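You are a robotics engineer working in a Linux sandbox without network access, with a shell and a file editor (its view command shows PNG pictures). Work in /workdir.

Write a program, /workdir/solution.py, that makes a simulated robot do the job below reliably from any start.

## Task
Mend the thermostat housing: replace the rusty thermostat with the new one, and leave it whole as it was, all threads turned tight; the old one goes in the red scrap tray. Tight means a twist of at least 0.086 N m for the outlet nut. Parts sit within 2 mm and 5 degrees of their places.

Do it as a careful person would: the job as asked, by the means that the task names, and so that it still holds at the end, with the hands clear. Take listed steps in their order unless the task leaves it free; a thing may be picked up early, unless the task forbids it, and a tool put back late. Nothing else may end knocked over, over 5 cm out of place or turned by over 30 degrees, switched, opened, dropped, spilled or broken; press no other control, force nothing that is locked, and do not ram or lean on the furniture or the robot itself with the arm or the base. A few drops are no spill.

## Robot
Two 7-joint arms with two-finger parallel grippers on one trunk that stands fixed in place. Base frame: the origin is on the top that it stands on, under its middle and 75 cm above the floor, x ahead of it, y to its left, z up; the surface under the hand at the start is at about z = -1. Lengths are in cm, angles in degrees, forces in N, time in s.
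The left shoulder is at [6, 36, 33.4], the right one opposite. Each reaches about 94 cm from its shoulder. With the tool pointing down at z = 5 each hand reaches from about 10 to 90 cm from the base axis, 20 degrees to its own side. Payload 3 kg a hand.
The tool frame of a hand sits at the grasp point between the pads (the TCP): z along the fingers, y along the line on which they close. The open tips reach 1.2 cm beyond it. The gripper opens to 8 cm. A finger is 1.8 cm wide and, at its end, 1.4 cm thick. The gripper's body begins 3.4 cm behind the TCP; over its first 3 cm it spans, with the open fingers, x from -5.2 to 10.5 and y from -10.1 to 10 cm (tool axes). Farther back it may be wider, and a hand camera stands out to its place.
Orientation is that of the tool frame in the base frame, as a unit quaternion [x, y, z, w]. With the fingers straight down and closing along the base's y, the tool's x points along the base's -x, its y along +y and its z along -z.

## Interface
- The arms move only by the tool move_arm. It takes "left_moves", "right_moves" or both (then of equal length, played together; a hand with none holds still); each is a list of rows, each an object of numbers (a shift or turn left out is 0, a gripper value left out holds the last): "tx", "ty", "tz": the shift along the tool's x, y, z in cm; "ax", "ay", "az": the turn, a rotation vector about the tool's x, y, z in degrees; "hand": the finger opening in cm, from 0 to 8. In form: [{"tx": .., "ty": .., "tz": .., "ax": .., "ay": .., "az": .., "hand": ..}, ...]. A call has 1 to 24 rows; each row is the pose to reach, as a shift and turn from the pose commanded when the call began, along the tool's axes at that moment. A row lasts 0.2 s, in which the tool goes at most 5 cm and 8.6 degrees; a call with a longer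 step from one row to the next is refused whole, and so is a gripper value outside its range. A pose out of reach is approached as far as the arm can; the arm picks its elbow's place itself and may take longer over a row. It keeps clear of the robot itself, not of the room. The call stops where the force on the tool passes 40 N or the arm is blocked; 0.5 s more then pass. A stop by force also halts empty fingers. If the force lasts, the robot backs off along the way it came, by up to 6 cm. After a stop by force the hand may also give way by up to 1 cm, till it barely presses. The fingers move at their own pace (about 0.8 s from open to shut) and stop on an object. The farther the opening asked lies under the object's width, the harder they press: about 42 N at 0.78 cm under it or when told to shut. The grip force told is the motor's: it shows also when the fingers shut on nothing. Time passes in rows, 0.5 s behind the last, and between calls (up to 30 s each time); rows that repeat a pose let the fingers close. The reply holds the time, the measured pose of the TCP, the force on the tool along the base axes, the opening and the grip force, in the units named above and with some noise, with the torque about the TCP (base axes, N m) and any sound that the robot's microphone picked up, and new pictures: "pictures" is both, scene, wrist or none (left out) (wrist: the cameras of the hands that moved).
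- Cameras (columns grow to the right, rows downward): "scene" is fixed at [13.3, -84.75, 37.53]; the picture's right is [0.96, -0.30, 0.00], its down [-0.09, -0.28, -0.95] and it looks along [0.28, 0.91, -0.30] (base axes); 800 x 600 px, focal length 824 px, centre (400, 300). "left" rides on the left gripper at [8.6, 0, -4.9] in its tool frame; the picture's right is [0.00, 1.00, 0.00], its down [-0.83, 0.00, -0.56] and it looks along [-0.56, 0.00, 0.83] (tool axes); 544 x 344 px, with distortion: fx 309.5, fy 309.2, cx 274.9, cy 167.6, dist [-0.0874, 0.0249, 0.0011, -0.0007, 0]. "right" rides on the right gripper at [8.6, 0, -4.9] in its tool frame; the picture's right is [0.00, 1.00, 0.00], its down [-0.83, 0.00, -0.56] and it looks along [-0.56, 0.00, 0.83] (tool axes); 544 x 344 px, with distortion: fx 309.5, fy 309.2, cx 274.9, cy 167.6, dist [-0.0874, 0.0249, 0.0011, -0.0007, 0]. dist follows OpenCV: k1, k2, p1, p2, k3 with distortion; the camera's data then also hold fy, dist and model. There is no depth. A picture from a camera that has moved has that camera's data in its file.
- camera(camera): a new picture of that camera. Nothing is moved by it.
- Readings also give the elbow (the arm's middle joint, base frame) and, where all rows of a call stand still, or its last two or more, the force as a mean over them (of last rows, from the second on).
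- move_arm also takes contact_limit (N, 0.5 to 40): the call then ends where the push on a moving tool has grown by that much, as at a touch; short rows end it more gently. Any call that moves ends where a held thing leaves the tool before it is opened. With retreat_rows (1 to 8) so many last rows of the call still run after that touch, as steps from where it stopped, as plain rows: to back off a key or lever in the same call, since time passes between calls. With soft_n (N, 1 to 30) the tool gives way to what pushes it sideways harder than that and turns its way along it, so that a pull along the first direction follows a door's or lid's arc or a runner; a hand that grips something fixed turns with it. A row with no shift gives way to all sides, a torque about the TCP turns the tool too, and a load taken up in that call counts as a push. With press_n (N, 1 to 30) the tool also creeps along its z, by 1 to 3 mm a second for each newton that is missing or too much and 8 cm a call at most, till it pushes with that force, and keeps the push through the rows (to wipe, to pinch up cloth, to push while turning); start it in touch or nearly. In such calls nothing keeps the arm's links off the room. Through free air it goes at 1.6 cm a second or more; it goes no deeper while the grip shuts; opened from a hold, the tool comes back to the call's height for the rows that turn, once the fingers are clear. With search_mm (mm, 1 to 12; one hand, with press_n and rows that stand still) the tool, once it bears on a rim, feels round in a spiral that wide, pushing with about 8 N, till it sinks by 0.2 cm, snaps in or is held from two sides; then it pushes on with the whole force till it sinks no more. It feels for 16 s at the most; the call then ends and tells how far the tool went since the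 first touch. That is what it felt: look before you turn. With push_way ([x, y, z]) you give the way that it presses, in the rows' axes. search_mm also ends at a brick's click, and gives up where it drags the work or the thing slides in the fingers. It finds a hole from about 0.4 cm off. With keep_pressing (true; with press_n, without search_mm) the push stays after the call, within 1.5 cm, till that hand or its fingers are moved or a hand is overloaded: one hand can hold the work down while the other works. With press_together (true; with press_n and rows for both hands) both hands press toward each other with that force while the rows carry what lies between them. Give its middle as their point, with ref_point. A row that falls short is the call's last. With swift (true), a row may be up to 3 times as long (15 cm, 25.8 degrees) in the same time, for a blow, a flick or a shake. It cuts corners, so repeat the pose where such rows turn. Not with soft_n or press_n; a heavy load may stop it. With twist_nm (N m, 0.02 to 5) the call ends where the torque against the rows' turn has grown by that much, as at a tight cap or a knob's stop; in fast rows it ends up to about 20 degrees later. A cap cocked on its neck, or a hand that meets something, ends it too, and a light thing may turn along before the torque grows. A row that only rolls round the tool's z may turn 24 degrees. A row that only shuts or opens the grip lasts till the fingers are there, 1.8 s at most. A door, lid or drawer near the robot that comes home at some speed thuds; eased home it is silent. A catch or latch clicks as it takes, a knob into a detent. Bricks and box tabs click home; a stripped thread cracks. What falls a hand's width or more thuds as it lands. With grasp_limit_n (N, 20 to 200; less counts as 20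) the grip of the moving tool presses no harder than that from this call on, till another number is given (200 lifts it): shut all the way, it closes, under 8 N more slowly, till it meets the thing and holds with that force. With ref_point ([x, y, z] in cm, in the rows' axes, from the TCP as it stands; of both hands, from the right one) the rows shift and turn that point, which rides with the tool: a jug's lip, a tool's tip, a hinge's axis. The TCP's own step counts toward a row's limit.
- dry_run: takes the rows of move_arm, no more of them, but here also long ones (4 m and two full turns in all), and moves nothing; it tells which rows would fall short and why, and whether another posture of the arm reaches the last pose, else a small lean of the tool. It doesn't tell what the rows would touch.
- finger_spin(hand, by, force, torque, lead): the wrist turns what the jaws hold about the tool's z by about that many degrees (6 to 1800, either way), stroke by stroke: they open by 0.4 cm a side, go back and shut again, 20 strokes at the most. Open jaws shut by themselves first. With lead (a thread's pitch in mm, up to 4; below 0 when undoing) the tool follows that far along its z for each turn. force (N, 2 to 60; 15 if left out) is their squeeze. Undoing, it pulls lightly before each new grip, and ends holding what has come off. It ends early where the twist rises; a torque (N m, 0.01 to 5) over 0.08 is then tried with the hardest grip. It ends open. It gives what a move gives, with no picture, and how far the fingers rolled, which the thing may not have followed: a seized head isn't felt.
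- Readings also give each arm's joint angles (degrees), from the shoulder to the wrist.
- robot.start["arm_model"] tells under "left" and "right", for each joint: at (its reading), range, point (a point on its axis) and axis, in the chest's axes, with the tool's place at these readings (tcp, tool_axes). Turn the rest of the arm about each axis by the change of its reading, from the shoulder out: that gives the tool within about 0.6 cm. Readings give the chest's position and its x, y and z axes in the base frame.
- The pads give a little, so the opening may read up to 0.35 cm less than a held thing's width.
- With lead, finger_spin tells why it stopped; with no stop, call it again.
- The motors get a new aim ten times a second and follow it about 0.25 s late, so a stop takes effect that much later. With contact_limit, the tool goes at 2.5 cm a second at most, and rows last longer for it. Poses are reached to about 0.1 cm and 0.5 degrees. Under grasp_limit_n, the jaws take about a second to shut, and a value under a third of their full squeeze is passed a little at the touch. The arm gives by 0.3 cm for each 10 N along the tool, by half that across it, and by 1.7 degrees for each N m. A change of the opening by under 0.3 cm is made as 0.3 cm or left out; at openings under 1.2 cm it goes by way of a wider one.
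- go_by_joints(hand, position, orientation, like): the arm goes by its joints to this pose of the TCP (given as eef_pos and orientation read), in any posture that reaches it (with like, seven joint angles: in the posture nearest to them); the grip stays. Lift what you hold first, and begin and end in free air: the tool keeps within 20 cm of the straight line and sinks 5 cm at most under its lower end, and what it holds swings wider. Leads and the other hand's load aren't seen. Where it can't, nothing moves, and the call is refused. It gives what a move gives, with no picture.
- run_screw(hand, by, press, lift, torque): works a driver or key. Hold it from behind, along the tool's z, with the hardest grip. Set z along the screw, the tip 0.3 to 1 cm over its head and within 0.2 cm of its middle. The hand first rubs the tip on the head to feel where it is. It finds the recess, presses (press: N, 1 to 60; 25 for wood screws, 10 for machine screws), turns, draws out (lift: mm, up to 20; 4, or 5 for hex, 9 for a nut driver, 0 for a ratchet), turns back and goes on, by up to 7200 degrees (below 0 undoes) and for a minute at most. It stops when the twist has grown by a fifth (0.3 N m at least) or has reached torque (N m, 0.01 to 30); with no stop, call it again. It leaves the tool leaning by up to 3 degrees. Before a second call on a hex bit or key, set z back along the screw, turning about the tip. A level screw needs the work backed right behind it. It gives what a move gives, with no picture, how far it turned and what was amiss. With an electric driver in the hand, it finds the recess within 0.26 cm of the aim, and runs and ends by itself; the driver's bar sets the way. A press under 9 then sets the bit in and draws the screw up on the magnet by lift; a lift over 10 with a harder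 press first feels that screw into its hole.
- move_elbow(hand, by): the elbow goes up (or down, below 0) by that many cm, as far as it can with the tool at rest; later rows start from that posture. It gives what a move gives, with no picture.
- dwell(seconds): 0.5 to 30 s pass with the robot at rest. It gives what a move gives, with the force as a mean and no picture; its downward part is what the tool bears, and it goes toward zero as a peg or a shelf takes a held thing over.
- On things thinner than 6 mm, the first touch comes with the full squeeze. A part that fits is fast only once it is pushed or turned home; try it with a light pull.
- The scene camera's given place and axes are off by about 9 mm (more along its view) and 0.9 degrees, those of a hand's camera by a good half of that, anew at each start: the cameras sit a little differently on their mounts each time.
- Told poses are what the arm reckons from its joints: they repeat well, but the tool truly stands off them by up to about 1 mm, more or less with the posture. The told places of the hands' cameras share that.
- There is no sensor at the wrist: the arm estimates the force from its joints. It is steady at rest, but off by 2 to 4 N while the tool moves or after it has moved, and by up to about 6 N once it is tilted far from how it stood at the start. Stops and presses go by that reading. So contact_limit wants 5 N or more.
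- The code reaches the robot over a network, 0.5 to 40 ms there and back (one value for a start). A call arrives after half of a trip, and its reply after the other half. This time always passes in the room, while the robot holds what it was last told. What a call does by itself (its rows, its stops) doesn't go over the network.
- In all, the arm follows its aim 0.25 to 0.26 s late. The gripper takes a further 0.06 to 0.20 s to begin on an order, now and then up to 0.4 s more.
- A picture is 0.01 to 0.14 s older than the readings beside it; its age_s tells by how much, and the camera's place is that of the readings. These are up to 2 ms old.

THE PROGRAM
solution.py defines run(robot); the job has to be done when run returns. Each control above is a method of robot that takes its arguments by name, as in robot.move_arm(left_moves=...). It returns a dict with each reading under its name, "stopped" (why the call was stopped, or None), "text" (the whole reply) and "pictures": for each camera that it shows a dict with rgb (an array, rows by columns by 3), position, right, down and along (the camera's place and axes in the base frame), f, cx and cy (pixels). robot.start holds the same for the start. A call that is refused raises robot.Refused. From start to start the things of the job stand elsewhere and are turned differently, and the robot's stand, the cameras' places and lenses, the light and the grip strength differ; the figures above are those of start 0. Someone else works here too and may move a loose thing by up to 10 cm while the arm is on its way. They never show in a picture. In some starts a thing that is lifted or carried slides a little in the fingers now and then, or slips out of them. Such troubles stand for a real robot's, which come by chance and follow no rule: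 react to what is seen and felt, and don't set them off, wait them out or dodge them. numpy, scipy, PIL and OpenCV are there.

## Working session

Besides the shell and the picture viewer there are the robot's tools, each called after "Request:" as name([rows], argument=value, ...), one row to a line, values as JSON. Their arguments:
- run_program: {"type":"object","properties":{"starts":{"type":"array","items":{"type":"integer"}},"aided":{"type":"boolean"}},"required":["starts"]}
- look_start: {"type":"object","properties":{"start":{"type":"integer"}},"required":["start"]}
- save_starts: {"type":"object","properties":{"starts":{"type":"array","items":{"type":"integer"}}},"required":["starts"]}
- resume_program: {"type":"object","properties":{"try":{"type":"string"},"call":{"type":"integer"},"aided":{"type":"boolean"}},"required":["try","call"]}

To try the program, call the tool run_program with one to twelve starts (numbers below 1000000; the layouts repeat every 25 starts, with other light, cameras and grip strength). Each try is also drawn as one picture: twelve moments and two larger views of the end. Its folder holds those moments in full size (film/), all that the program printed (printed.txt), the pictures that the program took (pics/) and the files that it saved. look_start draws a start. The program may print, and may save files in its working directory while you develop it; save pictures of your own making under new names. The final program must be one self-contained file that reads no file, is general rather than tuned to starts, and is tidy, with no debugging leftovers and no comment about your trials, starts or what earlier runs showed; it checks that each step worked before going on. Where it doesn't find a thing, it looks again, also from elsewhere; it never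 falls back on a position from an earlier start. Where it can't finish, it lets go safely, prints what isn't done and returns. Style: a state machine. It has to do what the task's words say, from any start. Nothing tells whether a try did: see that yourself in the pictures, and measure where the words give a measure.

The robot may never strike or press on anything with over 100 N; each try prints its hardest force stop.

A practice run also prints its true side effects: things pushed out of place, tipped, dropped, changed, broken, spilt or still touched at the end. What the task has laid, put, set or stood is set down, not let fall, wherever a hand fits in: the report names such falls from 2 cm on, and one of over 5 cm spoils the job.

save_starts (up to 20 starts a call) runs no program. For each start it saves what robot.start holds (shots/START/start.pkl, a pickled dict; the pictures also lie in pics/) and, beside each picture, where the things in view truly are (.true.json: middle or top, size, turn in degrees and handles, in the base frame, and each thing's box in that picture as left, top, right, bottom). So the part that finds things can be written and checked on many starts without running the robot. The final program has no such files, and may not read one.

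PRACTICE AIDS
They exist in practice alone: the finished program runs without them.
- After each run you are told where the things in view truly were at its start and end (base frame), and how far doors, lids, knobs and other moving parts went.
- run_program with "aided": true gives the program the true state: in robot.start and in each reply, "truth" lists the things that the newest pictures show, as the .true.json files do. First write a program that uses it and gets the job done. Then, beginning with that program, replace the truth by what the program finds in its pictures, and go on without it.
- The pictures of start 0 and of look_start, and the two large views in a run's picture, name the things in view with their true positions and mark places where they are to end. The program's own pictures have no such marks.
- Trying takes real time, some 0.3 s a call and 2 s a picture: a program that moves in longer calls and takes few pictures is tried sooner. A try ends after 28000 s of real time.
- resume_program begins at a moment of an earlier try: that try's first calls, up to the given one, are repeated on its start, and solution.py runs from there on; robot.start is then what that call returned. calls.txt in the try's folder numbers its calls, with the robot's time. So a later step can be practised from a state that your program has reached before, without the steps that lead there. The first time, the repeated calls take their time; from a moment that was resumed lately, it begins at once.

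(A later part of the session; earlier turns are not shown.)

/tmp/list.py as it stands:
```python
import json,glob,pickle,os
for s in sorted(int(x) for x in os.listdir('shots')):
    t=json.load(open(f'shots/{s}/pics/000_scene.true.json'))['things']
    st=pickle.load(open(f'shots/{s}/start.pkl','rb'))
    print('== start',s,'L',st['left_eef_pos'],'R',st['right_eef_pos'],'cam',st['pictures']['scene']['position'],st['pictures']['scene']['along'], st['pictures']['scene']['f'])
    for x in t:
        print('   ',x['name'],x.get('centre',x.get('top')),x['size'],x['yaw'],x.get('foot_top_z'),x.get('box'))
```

```bash
cd /workdir; mkdir -p view; cat > /tmp/mont.py <<'E'
import sys,cv2,numpy as np
def mont(files,out,cols=3,w=640,labels=None):
    ims=[]
    for i,f in enumerate(files):
        im=cv2.imread(f) if isinstance(f,str) else f
        h=int(im.shape[0]*w/im.shape[1])
        im=cv2.resize(im,(w,h),interpolation=cv2.INTER_AREA if w<im.shape[1] else cv2.INTER_CUBIC)
        cv2.putText(im,str(labels[i] if labels else (f[-28:] if isinstance(f,str) else i)),(5,18),0,0.55,(0,255,255),1)
        ims.append(im)
    H=max(i.shape[0] for i in ims)
    ims=[np.pad(i,((0,H-i.shape[0]),(0,0),(0,0))) for i in ims]
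    while len(ims)%cols: ims.append(np.zeros_like(ims[0]))
    cv2.imwrite(out,np.vstack([np.hstack(ims[i:i+cols]) for i in range(0,len(ims),cols)]))
if __name__=='__main__':
    mont(sys.argv[4:],sys.argv[1],int(sys.argv[2]),int(sys.argv[3]))
E
cp /tmp/mont.py /workdir/mont.py
python3 mont.py view/a.png 3 640 shots/{1,2,3,4,5,6,7,8,9}/pics/000_scene.png
python3 mont.py view/b.png 3 640 shots/{10,11,37,13,14,15,16,17,18}/pics/000_scene.png
python3 mont.py view/c.png 3 640 shots/{19,20,21,22,23,24,25,26}/pics/000_scene.png
```

```text
(no output)
```

View /workdir/view/a.png

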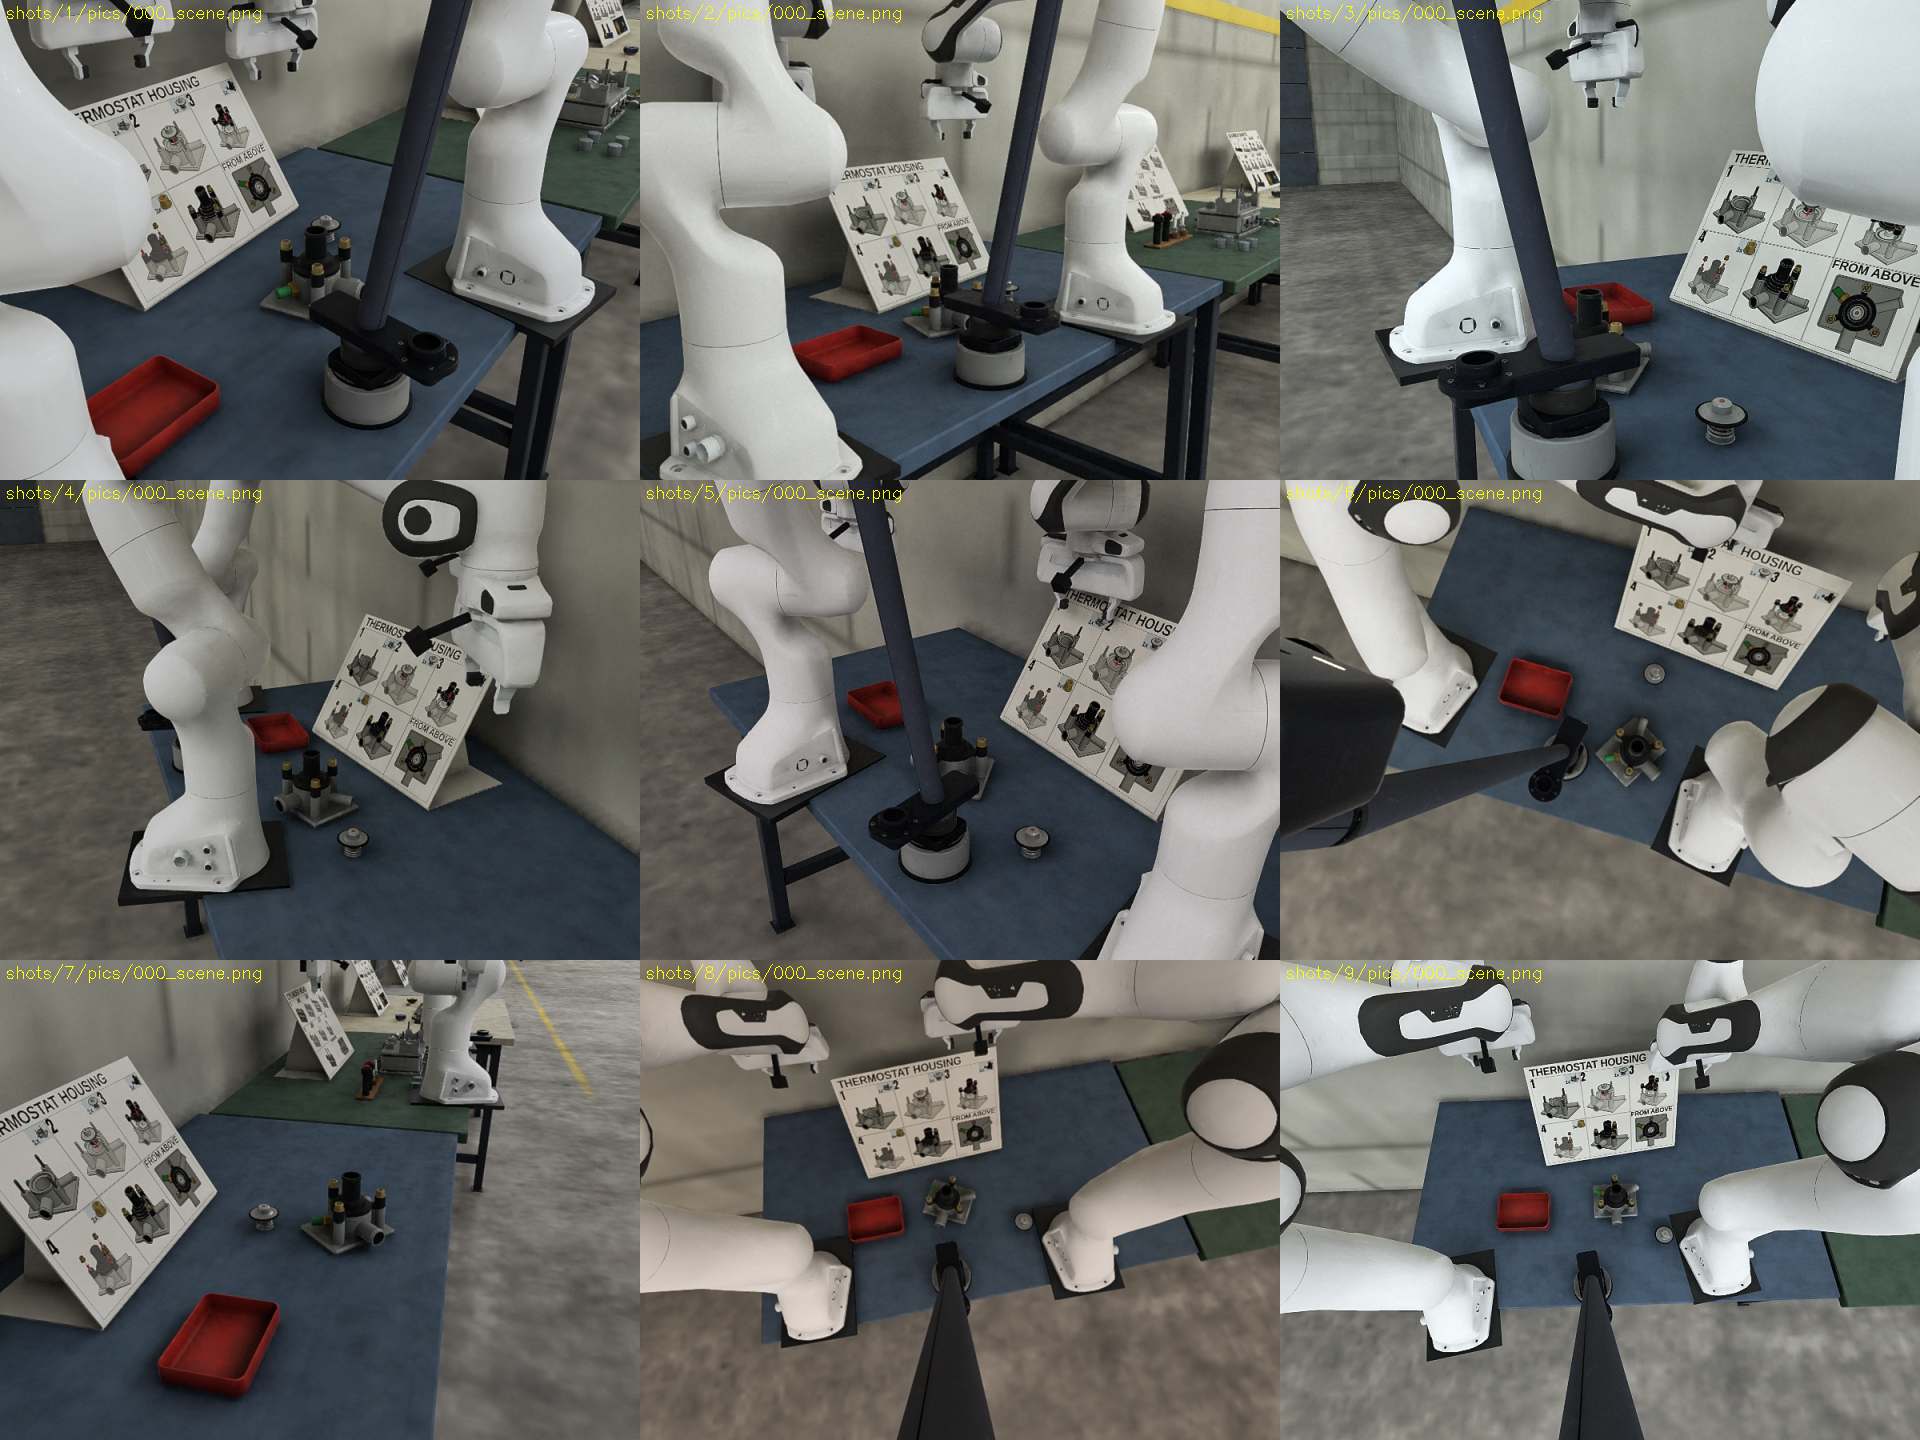

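View /workdir/view/b.png

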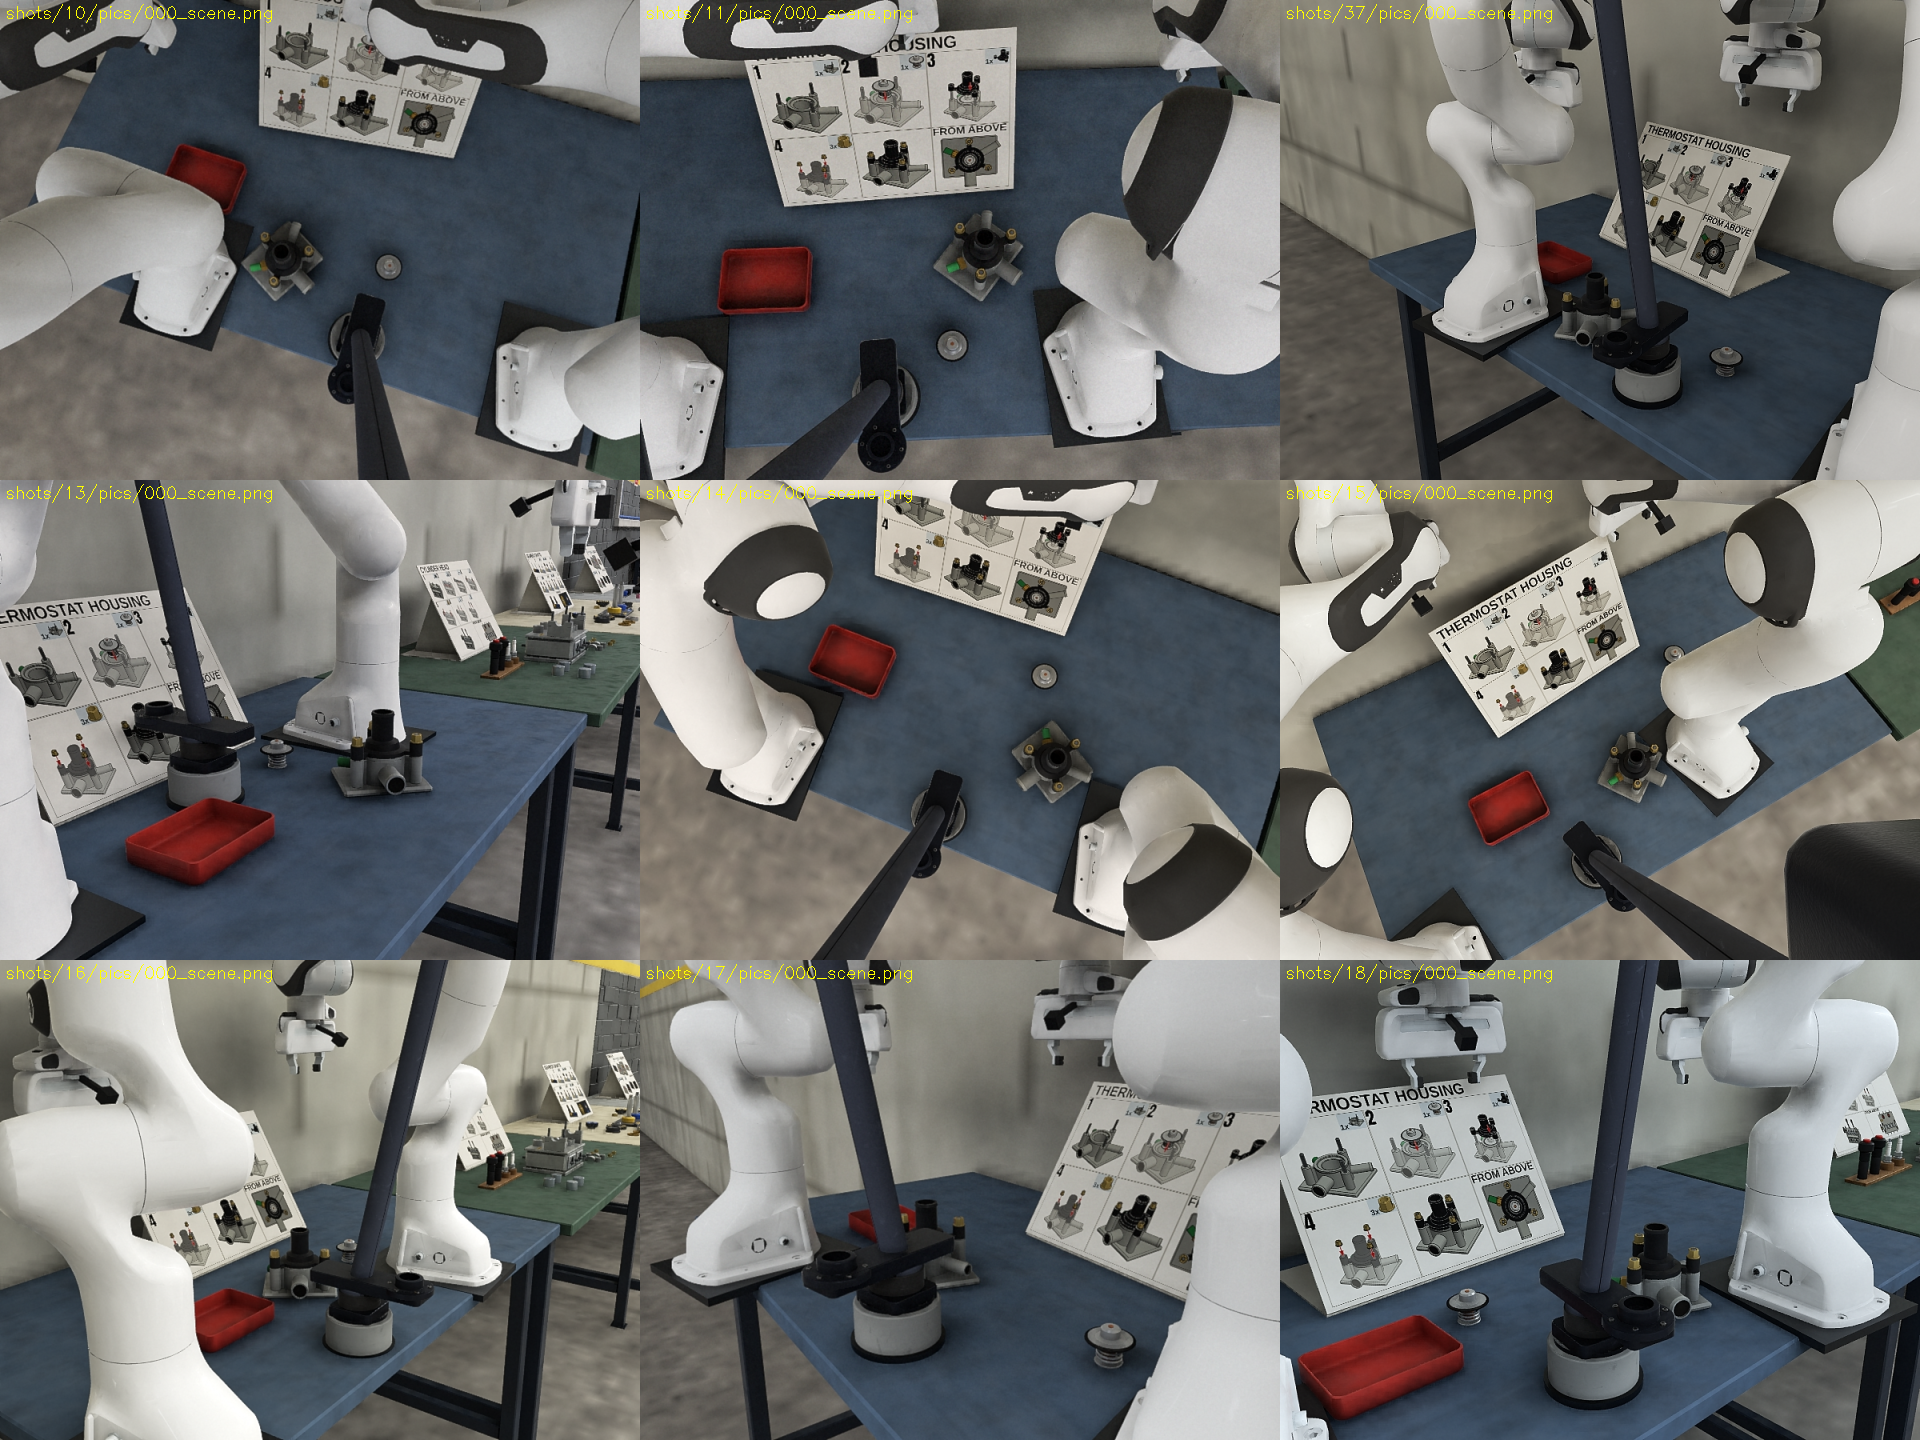

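View /workdir/view/c.png

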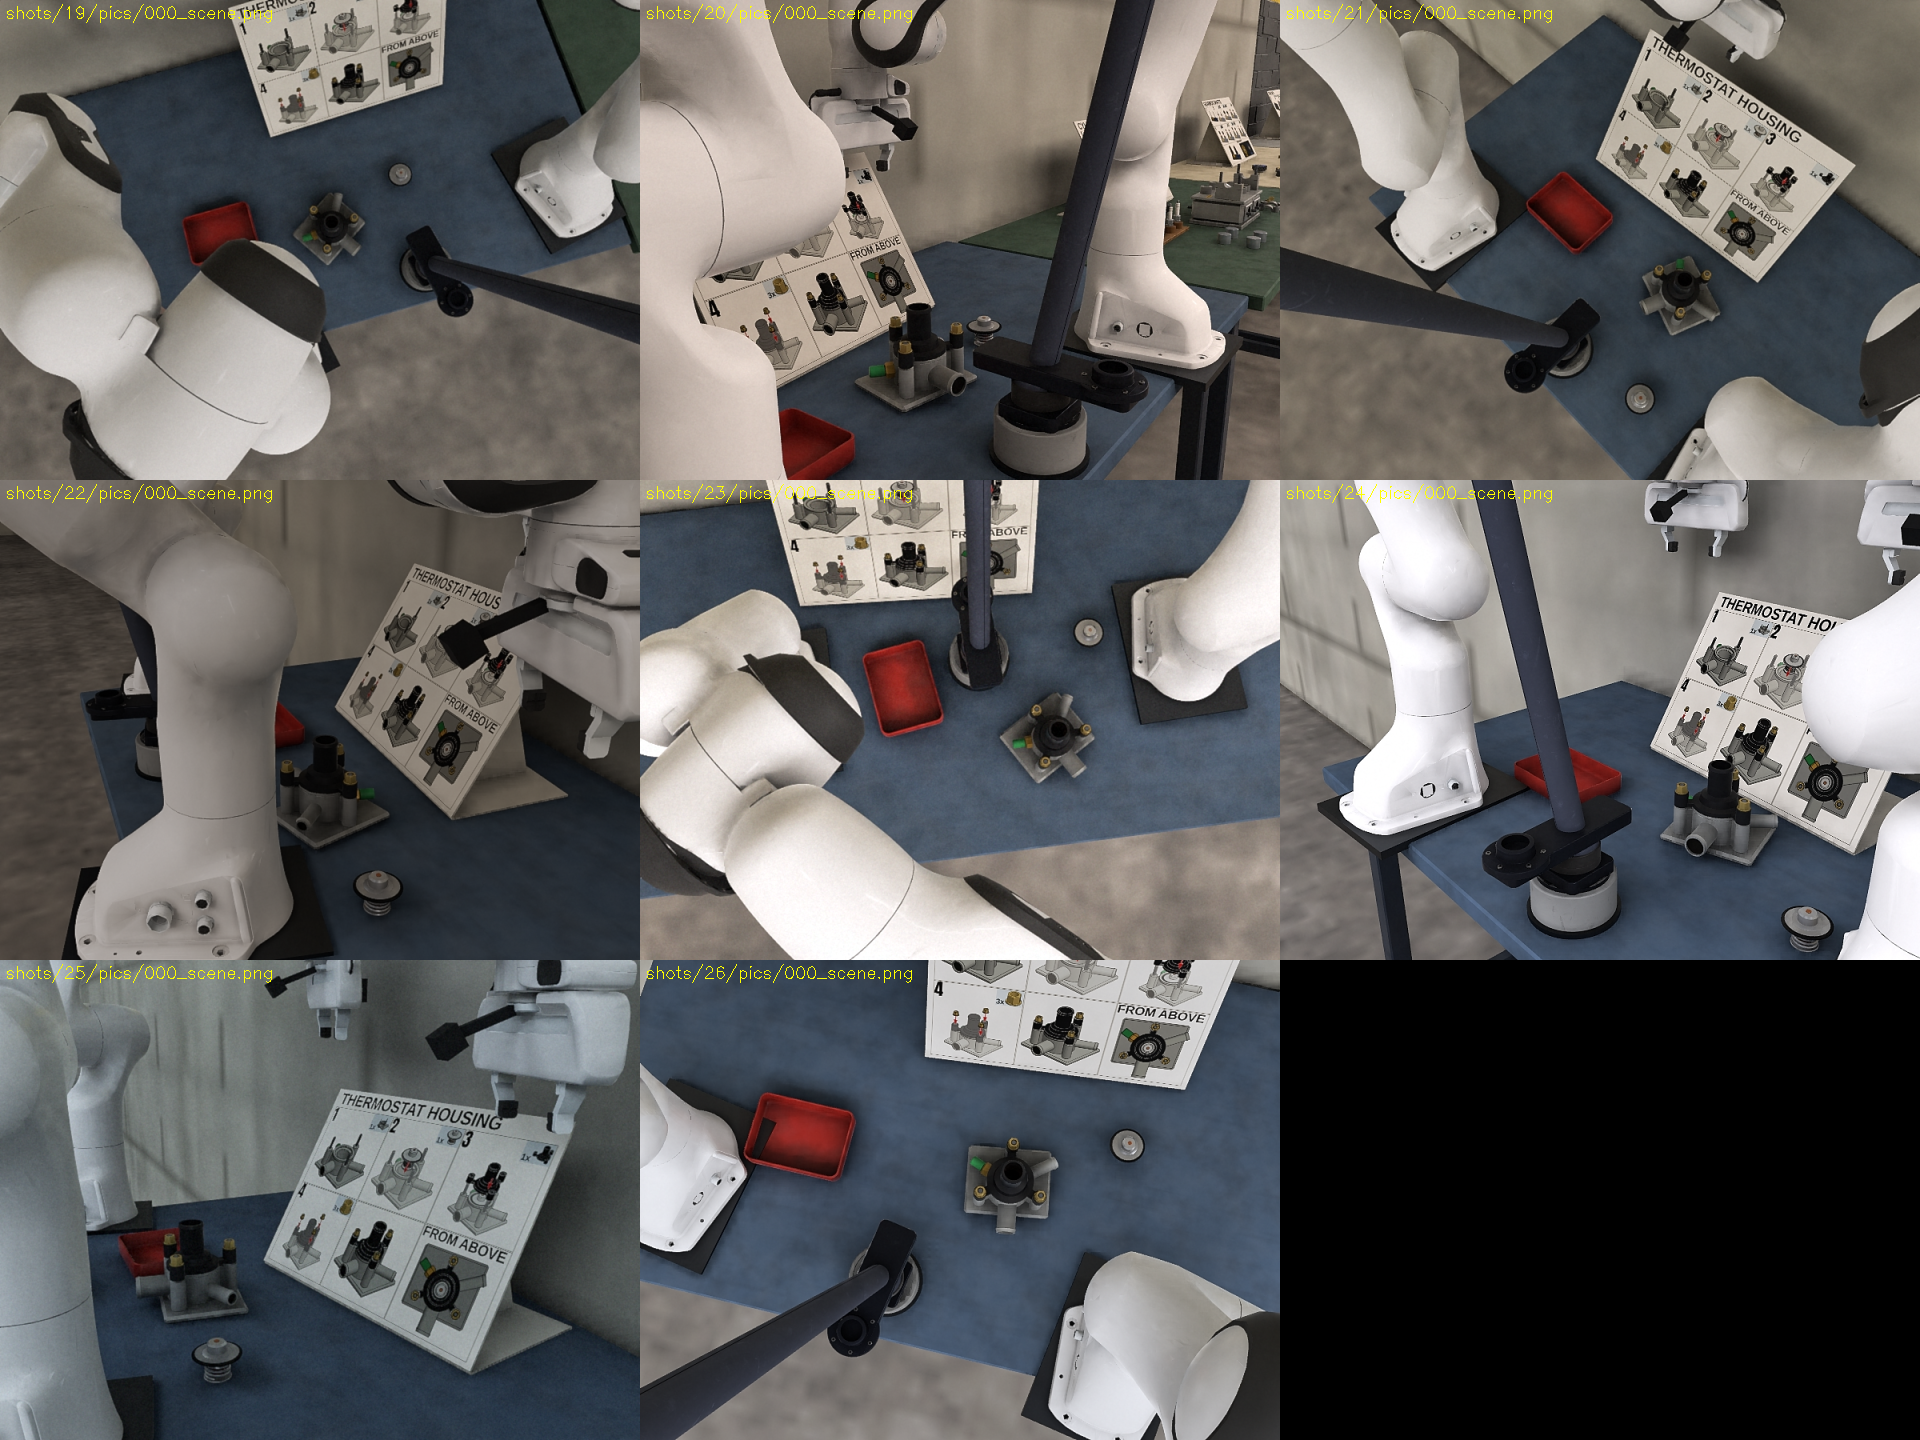

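```bash
cd /workdir; python3 - <<'E'
import pickle,pprint
st=pickle.load(open('shots/0/start.pkl','rb'))
for k,v in st.items():
    if k=='pictures':
        for c,p in v.items(): print(c,{a:(b if a!='rgb' else (b.shape,b.dtype)) for a,b in p.items()})
    else: print(k,':',repr(v))
for s in (7,13,23):
    st=pickle.load(open(f'shots/{s}/start.pkl','rb'))
    print(st['text'])
E
pip list 2>/dev/null; which gcc g++ cc clang
```

```text
stopped : None
text : 'clock: 0.0\nleft_eef_pos: [45.69, 16.17, 34.94]\nleft_orientation: [0.0, 1.0, 0.0, 0.0]\nleft_wrist_force: [0.2, 0.2, 0.0]\nleft_ft_torque: [-0.04, 0.0, 0.02]\nleft_finger_gap: 8.0\nleft_grasp_force: 0.0\nleft_joint angles: [51.2, -20.3, -22.8, 135.9, -8.6, 63.3, 33.6]\nleft_elbow: [6.1, 41.01, 65.69]\nright_eef_pos: [50.35, -26.3, 27.68]\nright_orientation: [0.0, 1.0, 0.0, 0.0]\nright_wrist_force: [0.0, 0.0, 0.0]\nright_ft_torque: [0.0, -0.01, 0.01]\nright_finger_gap: 8.0\nright_grasp_force: 0.0\nright_joint angles: [5.9, -12.1, 6.3, 140.8, 1.7, 51.2, 11.0]\nright_elbow: [7.3, -34.89, 66.01]\nchest position: [-0.01, -0.01, 33.41]\nchest axes: [[1.0, 0.0, 0.0], [0.0, 1.0, 0.0], [0.0, 0.0, 1.0]]'
clock : 0.0
left_eef_pos : [45.69, 16.17, 34.94]
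left_orientation : [0.0, 1.0, 0.0, 0.0]
left_wrist_force : [0.2, 0.2, 0.0]
left_ft_torque : [-0.04, 0.0, 0.02]
left_finger_gap : 8.0
left_grasp_force : 0.0
left_joint angles : [51.2, -20.3, -22.8, 135.9, -8.6, 63.3, 33.6]
left_elbow : [6.1, 41.01, 65.69]
right_eef_pos : [50.35, -26.3, 27.68]
right_orientation : [0.0, 1.0, 0.0, 0.0]
right_wrist_force : [0.0, 0.0, 0.0]
right_ft_torque : [0.0, -0.01, 0.01]
right_finger_gap : 8.0
right_grasp_force : 0.0
right_joint angles : [5.9, -12.1, 6.3, 140.8, 1.7, 51.2, 11.0]
right_elbow : [7.3, -34.89, 66.01]
chest position : [-0.01, -0.01, 33.41]
chest axes : [[1.0, 0.0, 0.0], [0.0, 1.0, 0.0], [0.0, 0.0, 1.0]]
scene {'position': array([ 13.3 , -84.75,  37.53]), 'right': array([ 0.9553, -0.2956,  0.    ]), 'down': array([-0.0877, -0.2833, -0.955 ]), 'along': array([ 0.2823,  0.9123, -0.2965]), 'f': 824.2, 'cx': 400.0, 'cy': 300.0, 'age_s': 0.135, 'rgb': ((600, 800, 3), dtype('uint8'))}
right {'position': array([ 41.8 , -26.34,  32.64]), 'right': array([-3.e-04,  1.e+00,  0.e+00]), 'down': array([8.264e-01, 3.000e-04, 5.632e-01]), 'along': array([ 5.632e-01,  2.000e-04, -8.264e-01]), 'f': 309.5, 'cx': 274.9, 'cy': 167.6, 'fy': 309.2, 'dist': array([-0.0874,  0.0249,  0.0011, -0.0007,  0.    ]), 'model': 'radial', 'age_s': 0.111, 'rgb': ((344, 544, 3), dtype('uint8'))}
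left {'position': array([37.05, 16.12, 39.87]), 'right': array([-5.e-04,  1.e+00, -3.e-04]), 'down': array([8.267e-01, 7.000e-04, 5.626e-01]), 'along': array([ 0.5626, -0.    , -0.8267]), 'f': 309.5, 'cx': 274.9, 'cy': 167.6, 'fy': 309.2, 'dist': array([-0.0874,  0.0249,  0.0011, -0.0007,  0.    ]), 'model': 'radial', 'age_s': 0.128, 'rgb': ((344, 544, 3), dtype('uint8'))}
arm_model : {'left': {'at': [51.16, -20.31, -22.76, 135.87, -8.64, 63.26, 33.61], 'range': [[-164.0, 164.0], [-99.0, 99.0], [-164.0, 164.0], [6.0, 174.0], [-164.0, 164.0], [-33.0, 179.0], [-209.0, 119.0]], 'point': [[6.0, 36.0, 0.0], [6.0, 36.0, 0.0], [-0.88, 44.54, 29.64], [6.08, 40.99, 32.28], [38.39, 21.02, 22.27], [38.39, 21.02, 22.27], [45.71, 16.15, 11.57]], 'axis': [[0.0, 0.0, -1.0], [0.7789, 0.6272, 0.0], [0.2177, -0.2704, -0.9378], [0.4907, 0.8609, -0.1343], [-0.7437, 0.4941, 0.4503], [0.5533, 0.833, -0.0002], [0.0005, -0.0001, 1.0]], 'slides': [False, False, False, False, False, False, False], 'tcp': [45.71, 16.15, 1.57], 'tool_axes': [[-1.0, -0.0003, 0.0005], [-0.0002, 1.0, 0.0001], [-0.0005, 0.0001, -1.0]]}, 'right': {'at': [5.9, -12.08, 6.34, 140.8, 1.69, 51.22, 11.04], 'range': [[-164.0, 164.0], [-99.0, 99.0], [-164.0, 164.0], [6.0, 174.0], [-164.0, 164.0], [-33.0, 179.0], [-209.0, 119.0]], 'point': [[6.0, -36.0, 0.0], [6.0, -36.0, 0.0], [-0.58, -36.68, 30.9], [7.3, -34.95, 32.62], [41.71, -27.99, 15.0], [41.71, -27.99, 15.0], [50.34, -26.3, 4.29]], 'axis': [[0.0, 0.0, 1.0], [-0.1029, 0.9947, 0.0], [-0.2081, -0.0215, 0.9779], [-0.2097, 0.9775, -0.0231], [0.7651, 0.1493, -0.6264], [-0.1916, 0.9815, -0.0001], [-0.0001, -0.0001, -1.0]], 'slides': [False, False, False, False, False, False, False], 'tcp': [50.34, -26.3, -5.71], 'tool_axes': [[-1.0, -0.0001, 0.0001], [-0.0001, 1.0, -0.0001], [-0.0001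, -0.0001, -1.0]]}}
clock: 0.0
left_eef_pos: [6.89, 77.92, 35.11]
left_orientation: [-0.004, 1.0, -0.001, 0.003]
left_wrist_force: [0.0, 0.0, 0.0]
left_ft_torque: [-0.01, -0.01, 0.04]
left_finger_gap: 8.0
left_grasp_force: 0.1
left_joint angles: [-88.7, -23.2, -0.2, 139.9, 0.3, 63.4, -88.6]
left_elbow: [5.91, 31.12, 65.7]
right_eef_pos: [48.16, 5.79, 26.1]
right_orientation: [0.0, 1.0, 0.002, 0.0]
right_wrist_force: [0.0, 0.0, 0.0]
right_ft_torque: [0.01, -0.01, 0.0]
right_finger_gap: 8.0
right_grasp_force: 0.1
right_joint angles: [39.6, 11.9, 5.3, 114.0, -1.3, 53.9, 45.6]
right_elbow: [16.68, -26.1, 62.6]
chest position: [-0.01, 0.01, 33.39]
chest axes: [[1.0, 0.0002, 0.0], [-0.0002, 1.0, 0.0], [0.0, 0.0, 1.0]]
clock: 0.0
left_eef_pos: [34.93, 53.13, 32.78]
left_orientation: [0.0, 1.0, -0.001, 0.003]
left_wrist_force: [0.0, 0.0, 0.0]
left_ft_torque: [0.01, 0.0, 0.0]
left_finger_gap: 8.0
left_grasp_force: 0.1
left_joint angles: [-31.4, -38.6, 0.7, 155.2, 0.7, 63.2, -31.3]
left_elbow: [-5.31, 28.99, 63.19]
right_eef_pos: [58.18, 9.78, 26.65]
right_orientation: [-0.001, 1.0, 0.001, 0.0]
right_wrist_force: [0.1, -0.7, 0.1]
right_ft_torque: [0.08, 0.03, 0.02]
right_finger_gap: 8.0
right_grasp_force: 0.2
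right_joint angles: [36.9, 29.0, 5.4, 87.5, -2.9, 63.6, 42.8]
right_elbow: [23.6, -21.9, 56.98]
chest position: [-0.01, -0.01, 33.42]
chest axes: [[1.0, 0.0004, 0.0], [-0.0004, 1.0, 0.0], [0.0, 0.0, 1.0]]
clock: 0.0
left_eef_pos: [45.12, 44.59, 31.13]
left_orientation: [0.0, 1.0, 0.001, 0.0]
left_wrist_force: [0.0, 0.1, -0.1]
left_ft_torque: [-0.02, 0.01, -0.02]
left_finger_gap: 8.01
left_grasp_force: 0.0
left_joint angles: [-12.9, -24.4, 0.5, 147.0, 0.2, 57.3, -12.5]
left_elbow: [0.6, 34.71, 65.59]
right_eef_pos: [61.7, 2.49, 29.29]
right_orientation: [-0.001, 1.0, 0.0, 0.0]
right_wrist_force: [-0.1, 0.1, -0.2]
right_ft_torque: [0.02, 0.01, -0.01]
right_finger_gap: 8.01
right_grasp_force: 0.1
right_joint angles: [31.2, 24.6, 4.1, 90.4, -1.9, 65.1, 35.6]
right_elbow: [23.29, -24.8, 58.71]
chest position: [-0.0, 0.0, 33.4]
chest axes: [[1.0, 0.0, 0.0], [0.0, 1.0, 0.0], [0.0, 0.0, 1.0]]which: no gcc in (/usr/local/sbin:/usr/local/bin:/usr/sbin:/usr/bin:/sbin:/bin)
which: no g++ in (/usr/local/sbin:/usr/local/bin:/usr/sbin:/usr/bin:/sbin:/bin)
which: no cc in (/usr/local/sbin:/usr/local/bin:/usr/sbin:/usr/bin:/sbin:/bin)
which: no clang in (/usr/local/sbin:/usr/local/bin:/usr/sbin:/usr/bin:/sbin:/bin)
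```

Request:
save_starts(starts=[32,57,82,107,38,48,31,62,1007,5032])

```text
start 32: the simulator could not run this start; take another
shots/57: start.pkl, pics/000_scene.true.json, pics/000_right.true.json, pics/000_left.true.json
start 82: the simulator could not run this start; take another
start 107: the simulator could not run this start; take another
shots/38: start.pkl, pics/000_scene.true.json, pics/000_right.true.json, pics/000_left.true.json
shots/48: start.pkl, pics/000_scene.true.json, pics/000_right.true.json, pics/000_left.true.json
shots/31: start.pkl, pics/000_scene.true.json, pics/000_right.true.json, pics/000_left.true.json
shots/62: start.pkl, pics/000_scene.true.json, pics/000_right.true.json, pics/000_left.true.json
shots/1007: start.pkl, pics/000_scene.true.json, pics/000_right.true.json, pics/000_left.true.json
shots/5032: start.pkl, pics/000_scene.true.json, pics/000_right.true.json, pics/000_left.true.json
```

Request:
look_start(start=7)

```text
clock: 0.0
left_eef_pos: [6.89, 77.92, 35.11]
left_orientation: [-0.004, 1.0, -0.001, 0.003]
left_wrist_force: [0.0, 0.0, 0.0]
left_ft_torque: [-0.01, -0.01, 0.04]
left_finger_gap: 8.0
left_grasp_force: 0.1
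left_joint angles: [-88.7, -23.2, -0.2, 139.9, 0.3, 63.4, -88.6]
left_elbow: [5.91, 31.12, 65.7]
right_eef_pos: [48.16, 5.79, 26.1]
right_orientation: [0.0, 1.0, 0.002, 0.0]
right_wrist_force: [0.0, 0.0, 0.0]
right_ft_torque: [0.01, -0.01, 0.0]
right_finger_gap: 8.0
right_grasp_force: 0.1
right_joint angles: [39.6, 11.9, 5.3, 114.0, -1.3, 53.9, 45.6]
right_elbow: [16.68, -26.1, 62.6]
chest position: [-0.01, 0.01, 33.39]
chest axes: [[1.0, 0.0002, 0.0], [-0.0002, 1.0, 0.0], [0.0, 0.0, 1.0]]
pictures: runs/004_start7/pics/000_scene.png, runs/004_start7/pics/000_right.png, runs/004_start7/pics/000_left.png
```

```bash
cd /workdir; python3 /tmp/list.py | awk '/== start (57|38|48|31|62|1007|5032) /{p=1;print;next} /== start/{p=0} p' | grep -v "outlet"; python3 -c "
import numpy,scipy,cv2,PIL;print(numpy.__version__,scipy.__version__,cv2.__version__,PIL.__version__)
import pkgutil;print([m.name for m in pkgutil.iter_modules() if 'site-packages' in str(m.module_finder)])"
python3 - <<'E'
import pickle,os,numpy as np
from scipy.spatial.transform import Rotation as R
np.set_printoptions(precision=3,suppress=True,linewidth=200)
for s in sorted(int(x) for x in os.listdir('/workdir/shots'))[:14]:
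    st=pickle.load(open(f'/workdir/shots/{s}/start.pkl','rb'))
    for h in ('left','right'):
        p=st['pictures'][h]; Rm=R.from_quat(st[h+'_orientation']).as_matrix()
        print(s,h,Rm.T@(p['position']-st[h+'_eef_pos']),Rm.T@p['along'],p['f'],p['fy'],p['cx'],p['cy'],p['dist'],p['rgb'].shape)
E
```

```text
== start 31 L [51.1, -7.89, 34.81] R [40.01, -48.31, 32.85] cam [-16.97  36.45  81.19] [ 0.2704 -0.6195 -0.737 ] 604.5
    thermostat housing [7.6, -14.6, 4.1] [13.9, 13.7, 8.3] -22.0 [0.0, 8.3] [333, 312, 434, 401]
    new thermostat [26.5, -10.4, 2.1] [5.4, 5.4, 4.1] -109.0 [0.0, 4.1] [256, 324, 289, 354]
    scrap [11.4, 13.3, 0.4] [14.4, 10.4] -81.0 None None
    leaflet [44.8, -17.0, 13.3] [42.0, 19.3, 26.5] -87.0 [0.0, 26.5] [60, 93, 306, 397]
== start 38 L [56.75, -3.24, 31.1] R [33.27, -45.5, 33.06] cam [ -4.3  -20.92  96.18] [ 0.2349  0.2204 -0.9467] 581.2
    thermostat housing [10.7, -17.3, 3.9] [13.9, 13.7, 8.3] -137.0 [-0.3, 8.0] [410, 360, 495, 444]
    new thermostat [29.4, -15.9, 1.8] [5.4, 5.4, 4.1] -121.0 [-0.3, 3.9] [504, 298, 537, 329]
    rusty thermostat [11.5, -17.5, 4.0] [5.4, 5.4, 4.1] -137.0 [1.9, 6.1] [452, 385, 467, 397]
    scrap [19.6, 12.3, 0.1] [14.4, 10.4] -89.0 None None
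    leaflet [49.3, -2.8, 13.0] [42.0, 19.3, 26.5] -90.0 [-0.3, 26.3] [415, 3, 720, 305]
== start 48 L [52.2, 43.03, 25.92] R [59.52, -7.19, 24.82] cam [69.7  90.53 40.55] [-0.5198 -0.827  -0.2142] 824.2
    thermostat housing [16.5, 10.7, 3.4] [13.9, 13.7, 8.3] 119.0 [-0.8, 7.5] [336, 373, 463, 469]
    new thermostat [-1.4, 19.8, 1.3] [5.4, 5.4, 4.1] 123.0 [-0.8, 3.4] [534, 413, 560, 450]
== start 57 L [44.63, 50.22, 32.05] R [60.71, 4.97, 25.72] cam [ 72.32 -93.79  56.8 ] [-0.4258  0.8336 -0.3519] 824.2
    thermostat housing [18.7, 16.9, 3.2] [13.9, 13.7, 8.3] 42.0 [-0.9, 7.4] [363, 316, 457, 376]
    new thermostat [2.8, 17.6, 1.2] [5.4, 5.4, 4.1] 100.0 [-0.9, 3.2] [315, 318, 347, 346]
    scrap [4.4, -14.3, -0.5] [14.4, 10.4] 84.0 None None
== start 62 L [44.86, 49.65, 35.42] R [48.24, 4.98, 28.86] cam [-53.79 -22.14  52.6 ] [ 0.7643  0.4974 -0.4104] 824.2
    thermostat housing [8.2, 16.5, 3.6] [13.9, 13.7, 8.3] -68.0 [-0.5, 7.8] [345, 409, 484, 501]
    new thermostat [11.5, -7.4, 1.6] [5.4, 5.4, 4.1] 20.0 [-0.5, 3.6] [619, 490, 678, 542]
    scrap [24.6, 41.8, -0.1] [14.4, 10.4] -98.0 None None
    leaflet [49.6, 22.5, 12.7] [42.0, 19.3, 26.5] -104.0 [-0.5, 26.0] [381, 112, 699, 389]
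    red scrap tray [24.6, 41.8, 1.0] [15.0, 11.0, 3.0] -98.0 [-0.5, 2.5] [303, 306, 383, 381]
== start 1007 L [6.81, 77.92, 30.3] R [55.43, 7.84, 30.19] cam [  5.58 203.01  49.67] [ 0.2845 -0.8639 -0.4156] 700.7
    thermostat housing [26.0, 119.1, 3.6] [13.9, 13.7, 8.3] -138.0 [-0.6, 7.7] [383, 289, 496, 381]
    new thermostat [42.0, 118.5, 1.5] [5.4, 5.4, 4.1] -80.0 [-0.6, 3.6] [323, 312, 360, 345]
    scrap [40.3, 150.3, -0.2] [14.4, 10.4] -96.0 None None
    leaflet [48.8, 0.5, 12.7] [42.0, 19.3, 26.5] -96.0 [-0.6, 25.9] [414, 51, 523, 175]
== start 5032 L [44.1, 50.71, 34.55] R [55.15, 9.62, 29.08] cam [ 42.61 -67.12  45.73] [-0.3067  0.8646 -0.3981] 787.1
    thermostat housing [18.7, 16.9, 3.3] [13.9, 13.7, 8.3] 42.0 [-0.9, 7.4] [375, 300, 502, 401]
    new thermostat [2.8, 17.6, 1.2] [5.4, 5.4, 4.1] 100.0 [-0.9, 3.3] [310, 325, 351, 362]
    scrap [4.4, -14.3, -0.5] [14.4, 10.4] 84.0 None None
2.3.5 1.16.1 4.12.0 12.3.0
['OpenGL', 'PIL', 'absl', 'etils', 'fsspec', 'glfw', 'importlib_resources', 'mujoco', 'numpy', 'scipy', 'typing_extensions', 'zipp']
0 left [ 8.64 -0.05 -4.93] [-0.563  0.     0.827] 309.5 309.2 274.9 167.6 [-0.087  0.025  0.001 -0.001  0.   ] (344, 544, 3)
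0 right [ 8.55 -0.04 -4.96] [-0.563  0.     0.826] 309.5 309.2 274.9 167.6 [-0.087  0.025  0.001 -0.001  0.   ] (344, 544, 3)
1 left [ 8.66  0.01 -4.92] [-0.562  0.001  0.827] 309.5 309.2 274.9 167.6 [-0.087  0.025  0.001 -0.001  0.   ] (344, 544, 3)
1 right [ 8.54 -0.04 -4.93] [-0.563  0.001  0.827] 309.5 309.2 274.9 167.6 [-0.087  0.025  0.001 -0.001  0.   ] (344, 544, 3)
2 left [ 8.64 -0.03 -4.9 ] [-0.562  0.001  0.827] 309.5 309.2 274.9 167.6 [-0.087  0.025  0.001 -0.001  0.   ] (344, 544, 3)
2 right [ 8.52  -0.077 -4.89 ] [-0.563  0.001  0.827] 309.5 309.2 274.9 167.6 [-0.087  0.025  0.001 -0.001  0.   ] (344, 544, 3)
3 left [ 8.68   0.    -4.853] [-0.563  0.002  0.827] 309.5 309.2 274.9 167.6 [-0.087  0.025  0.001 -0.001  0.   ] (344, 544, 3)
3 right [ 8.55 -0.05 -4.94] [-0.562  0.002  0.827] 309.5 309.2 274.9 167.6 [-0.087  0.025  0.001 -0.001  0.   ] (344, 544, 3)
4 left [ 8.65  -0.013 -4.9  ] [-0.561 -0.     0.828] 309.5 309.2 274.9 167.6 [-0.087  0.025  0.001 -0.001  0.   ] (344, 544, 3)
4 right [ 8.57  -0.033 -4.97 ] [-0.561 -0.     0.828] 309.5 309.2 274.9 167.6 [-0.087  0.025  0.001 -0.001  0.   ] (344, 544, 3)
5 left [ 8.67  0.01 -4.9 ] [-0.561 -0.003  0.828] 309.5 309.2 274.9 167.6 [-0.087  0.025  0.001 -0.001  0.   ] (344, 544, 3)
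5 right [ 8.55  -0.047 -4.93 ] [-0.562 -0.001  0.827] 309.5 309.2 274.9 167.6 [-0.087  0.025  0.001 -0.001  0.   ] (344, 544, 3)
6 left [ 8.65 -0.02 -4.91] [-0.562  0.001  0.827] 309.5 309.2 274.9 167.6 [-0.087  0.025  0.001 -0.001  0.   ] (344, 544, 3)
6 right [ 8.58 -0.06 -4.93] [-0.562  0.001  0.827] 309.5 309.2 274.9 167.6 [-0.087  0.025  0.001 -0.001  0.   ] (344, 544, 3)
7 left [ 8.661 -0.03  -4.902] [-0.562  0.001  0.827] 309.5 309.2 274.9 167.6 [-0.087  0.025  0.001 -0.001  0.   ] (344, 544, 3)
7 right [ 8.52 -0.03 -4.92] [-0.563 -0.     0.827] 309.5 309.2 274.9 167.6 [-0.087  0.025  0.001 -0.001  0.   ] (344, 544, 3)
8 left [ 8.69   0.007 -4.9  ] [-0.561  0.001  0.828] 309.5 309.2 274.9 167.6 [-0.087  0.025  0.001 -0.001  0.   ] (344, 544, 3)
8 right [ 8.54  -0.046 -4.964] [-0.56   0.001  0.828] 309.5 309.2 274.9 167.6 [-0.087  0.025  0.001 -0.001  0.   ] (344, 544, 3)
9 left [ 8.64 -0.02 -4.87] [-0.561 -0.001  0.828] 309.5 309.2 274.9 167.6 [-0.087  0.025  0.001 -0.001  0.   ] (344, 544, 3)
9 right [ 8.55  -0.057 -4.977] [-0.561 -0.001  0.828] 309.5 309.2 274.9 167.6 [-0.087  0.025  0.001 -0.001  0.   ] (344, 544, 3)
10 left [ 8.65   0.007 -4.89 ] [-0.563  0.001  0.826] 309.5 309.2 274.9 167.6 [-0.087  0.025  0.001 -0.001  0.   ] (344, 544, 3)
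10 right [ 8.63 -0.03 -4.88] [-0.563  0.002  0.826] 309.5 309.2 274.9 167.6 [-0.087  0.025  0.001 -0.001  0.   ] (344, 544, 3)
11 left [ 8.65  -0.008 -4.88 ] [-0.564 -0.001  0.826] 309.5 309.2 274.9 167.6 [-0.087  0.025  0.001 -0.001  0.   ] (344, 544, 3)
11 right [ 8.51  -0.063 -4.94 ] [-0.564 -0.001  0.826] 309.5 309.2 274.9 167.6 [-0.087  0.025  0.001 -0.001  0.   ] (344, 544, 3)
13 left [ 8.671  0.01  -4.892] [-0.562 -0.     0.827] 309.5 309.2 274.9 167.6 [-0.087  0.025  0.001 -0.001  0.   ] (344, 544, 3)
13 right [ 8.57  -0.043 -4.94 ] [-0.563 -0.002  0.826] 309.5 309.2 274.9 167.6 [-0.087  0.025  0.001 -0.001  0.   ] (344, 544, 3)
14 left [ 8.67  -0.03  -4.877] [-0.562  0.     0.827] 309.5 309.2 274.9 167.6 [-0.087  0.025  0.001 -0.001  0.   ] (344, 544, 3)
14 right [ 8.54  -0.07  -4.933] [-0.562 -0.001  0.827] 309.5 309.2 274.9 167.6 [-0.087  0.025  0.001 -0.001  0.   ] (344, 544, 3)
```

```bash
mkdir -p /workdir/dev && cd /workdir && cat > dev/base0.py <<'E'
import json, pickle, time
import numpy as np
from scipy.spatial.transform import Rotation as Rot
np.set_printoptions(precision=2, suppress=True, linewidth=200)

def down(yaw, pitch=0.0):
    return Rot.from_euler('z', yaw, degrees=True).as_matrix() @ np.diag([-1., 1., -1.]) @ Rot.from_euler('y', pitch, degrees=True).as_matrix()

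class H:
    def __init__(s, robot, side):
        s.r, s.side = robot, side
        s.take(robot.start); s.sync()
        s.shots = []
    def take(s, rep):
        s.rep = rep
        s.p = np.array(rep[s.side + '_eef_pos']); s.R = Rot.from_quat(rep[s.side + '_orientation']).as_matrix()
        s.q = np.array(rep[s.side + '_joint angles']); s.gap = rep[s.side + '_finger_gap']
        s.F = np.array(rep[s.side + '_wrist_force']); s.T = np.array(rep[s.side + '_ft_torque'])
        return rep
    def sync(s):
        s.cp, s.cR = s.p.copy(), s.R.copy()
    def yaw(s):
        return np.degrees(np.arctan2(-s.R[0, 1], s.R[1, 1]))
    def show(s, tag=''):
        print(tag, 't', s.rep['clock'], 'p', s.p, 'yaw %.1f' % s.yaw(), 'q', s.q, 'gap', s.gap, 'gf', s.rep[s.side + '_grasp_force'], 'F', s.F, 'T', s.T, s.rep['stopped'])
    def row(s, p, R, hand=None):
        t = s.cR.T @ (np.array(p) - s.cp); a = Rot.from_matrix(s.cR.T @ R).as_rotvec(degrees=True)
        d = dict(zip(('tx', 'ty', 'tz', 'ax', 'ay', 'az'), map(float, [*t, *a])))
        if hand is not None: d['hand'] = hand
        return d
    def move(s, p=None, R=None, hand=None, step=4., astep=8., hold=0, **kw):
        p = s.cp if p is None else np.array(p, float); R = s.cR if R is None else R
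        rv = Rot.from_matrix(s.cR.T @ R).as_rotvec()
        n = max(1, int(np.ceil(np.linalg.norm(p - s.cp) / step)), int(np.ceil(np.degrees(np.linalg.norm(rv)) / astep)))
        poses = [(s.cp + (p - s.cp) * k / n, s.cR @ Rot.from_rotvec(rv * k / n).as_matrix()) for k in range(1, n + 1)]
        poses += [poses[-1]] * hold
        while poses:
            part, poses = poses[:24], poses[24:]
            rep = s.take(s.r.move_arm(**{s.side + '_moves': [s.row(a, b, hand) for a, b in part]}, **kw))
            if rep['stopped']:
                print('STOP', rep['stopped']); s.sync(); return rep
            s.cp, s.cR = part[-1]
        return rep
    def joints(s, p, R, like=None):
        kw = {} if like is None else {'like': [float(x) for x in like]}
        rep = s.take(s.r.go_by_joints(hand=s.side, position=[float(x) for x in p], orientation=[float(x) for x in Rot.from_matrix(R).as_quat()], **kw))
        s.cp, s.cR = np.array(p, float), R
        return rep
    def snap(s):
        rep = s.r.camera(camera=s.side)
        s.shots.append((rep, s.rep))
        return rep
    def save(s, name='shots.pkl'):
        pickle.dump(s.shots, open(name, 'wb'))

def extra(rep):
    skip = ('clock', 'left_', 'right_', 'chest')
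    return ' | '.join(l for l in rep['text'].split('\n') if not l.startswith(skip))

def things(rep, name):
    return [t for t in (rep['truth']['things'] if isinstance(rep['truth'], dict) else rep['truth']) if t['name'] == name]
E
cat > dev/e1.py <<'E'
def run(robot):
    import os
    print(os.getcwd(), [a for a in dir(robot) if not a.startswith('_')])
    print(robot.start['truth'])
    h = H(robot, 'left')
    nuts = np.array([t['centre'] for t in things(robot.start, 'outlet nut')])
    c = nuts.mean(0)
    rep = robot.dry_run(left_moves=[h.row([c[0], c[1], 30], down(-72))]); print(rep)
    rep = robot.dry_run(left_moves=[h.row([10, 0, 30], down(-72)), h.row([8, 0, 20], down(-72)), h.row([4, 0, 20], down(-72)), h.row([0, 0, 20], down(-72))]); print(rep)
    rep = h.move([c[0], c[1], 32], down(-72)); h.show(); print(rep)
    rep = h.snap(); print({k: v for k, v in rep.items() if k != 'pictures'})
    for yaw, z, back in ((-72, 22, 5), (-72, 13, 0), (-132, 13, 0), (-192, 13, 0), (-252, 13, 0), (-132, 13, 3), (-12, 13, 0), (30, 13, 0)):
        d = np.array([np.cos(np.radians(yaw)), np.sin(np.radians(yaw))])
        rep = h.move([*(c[:2] - back * d), z], down(yaw)); h.show(); print(extra(rep))
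        h.snap()
    h.move([c[0], c[1], 14], down(-72))
    for g in (6, 4, 2, 0):
        h.move(hand=g); h.show(); h.snap()
    robot.camera(camera='scene')
    h.save()
E
cat dev/base0.py dev/e1.py > solution.py
```

```text
(no output)
```

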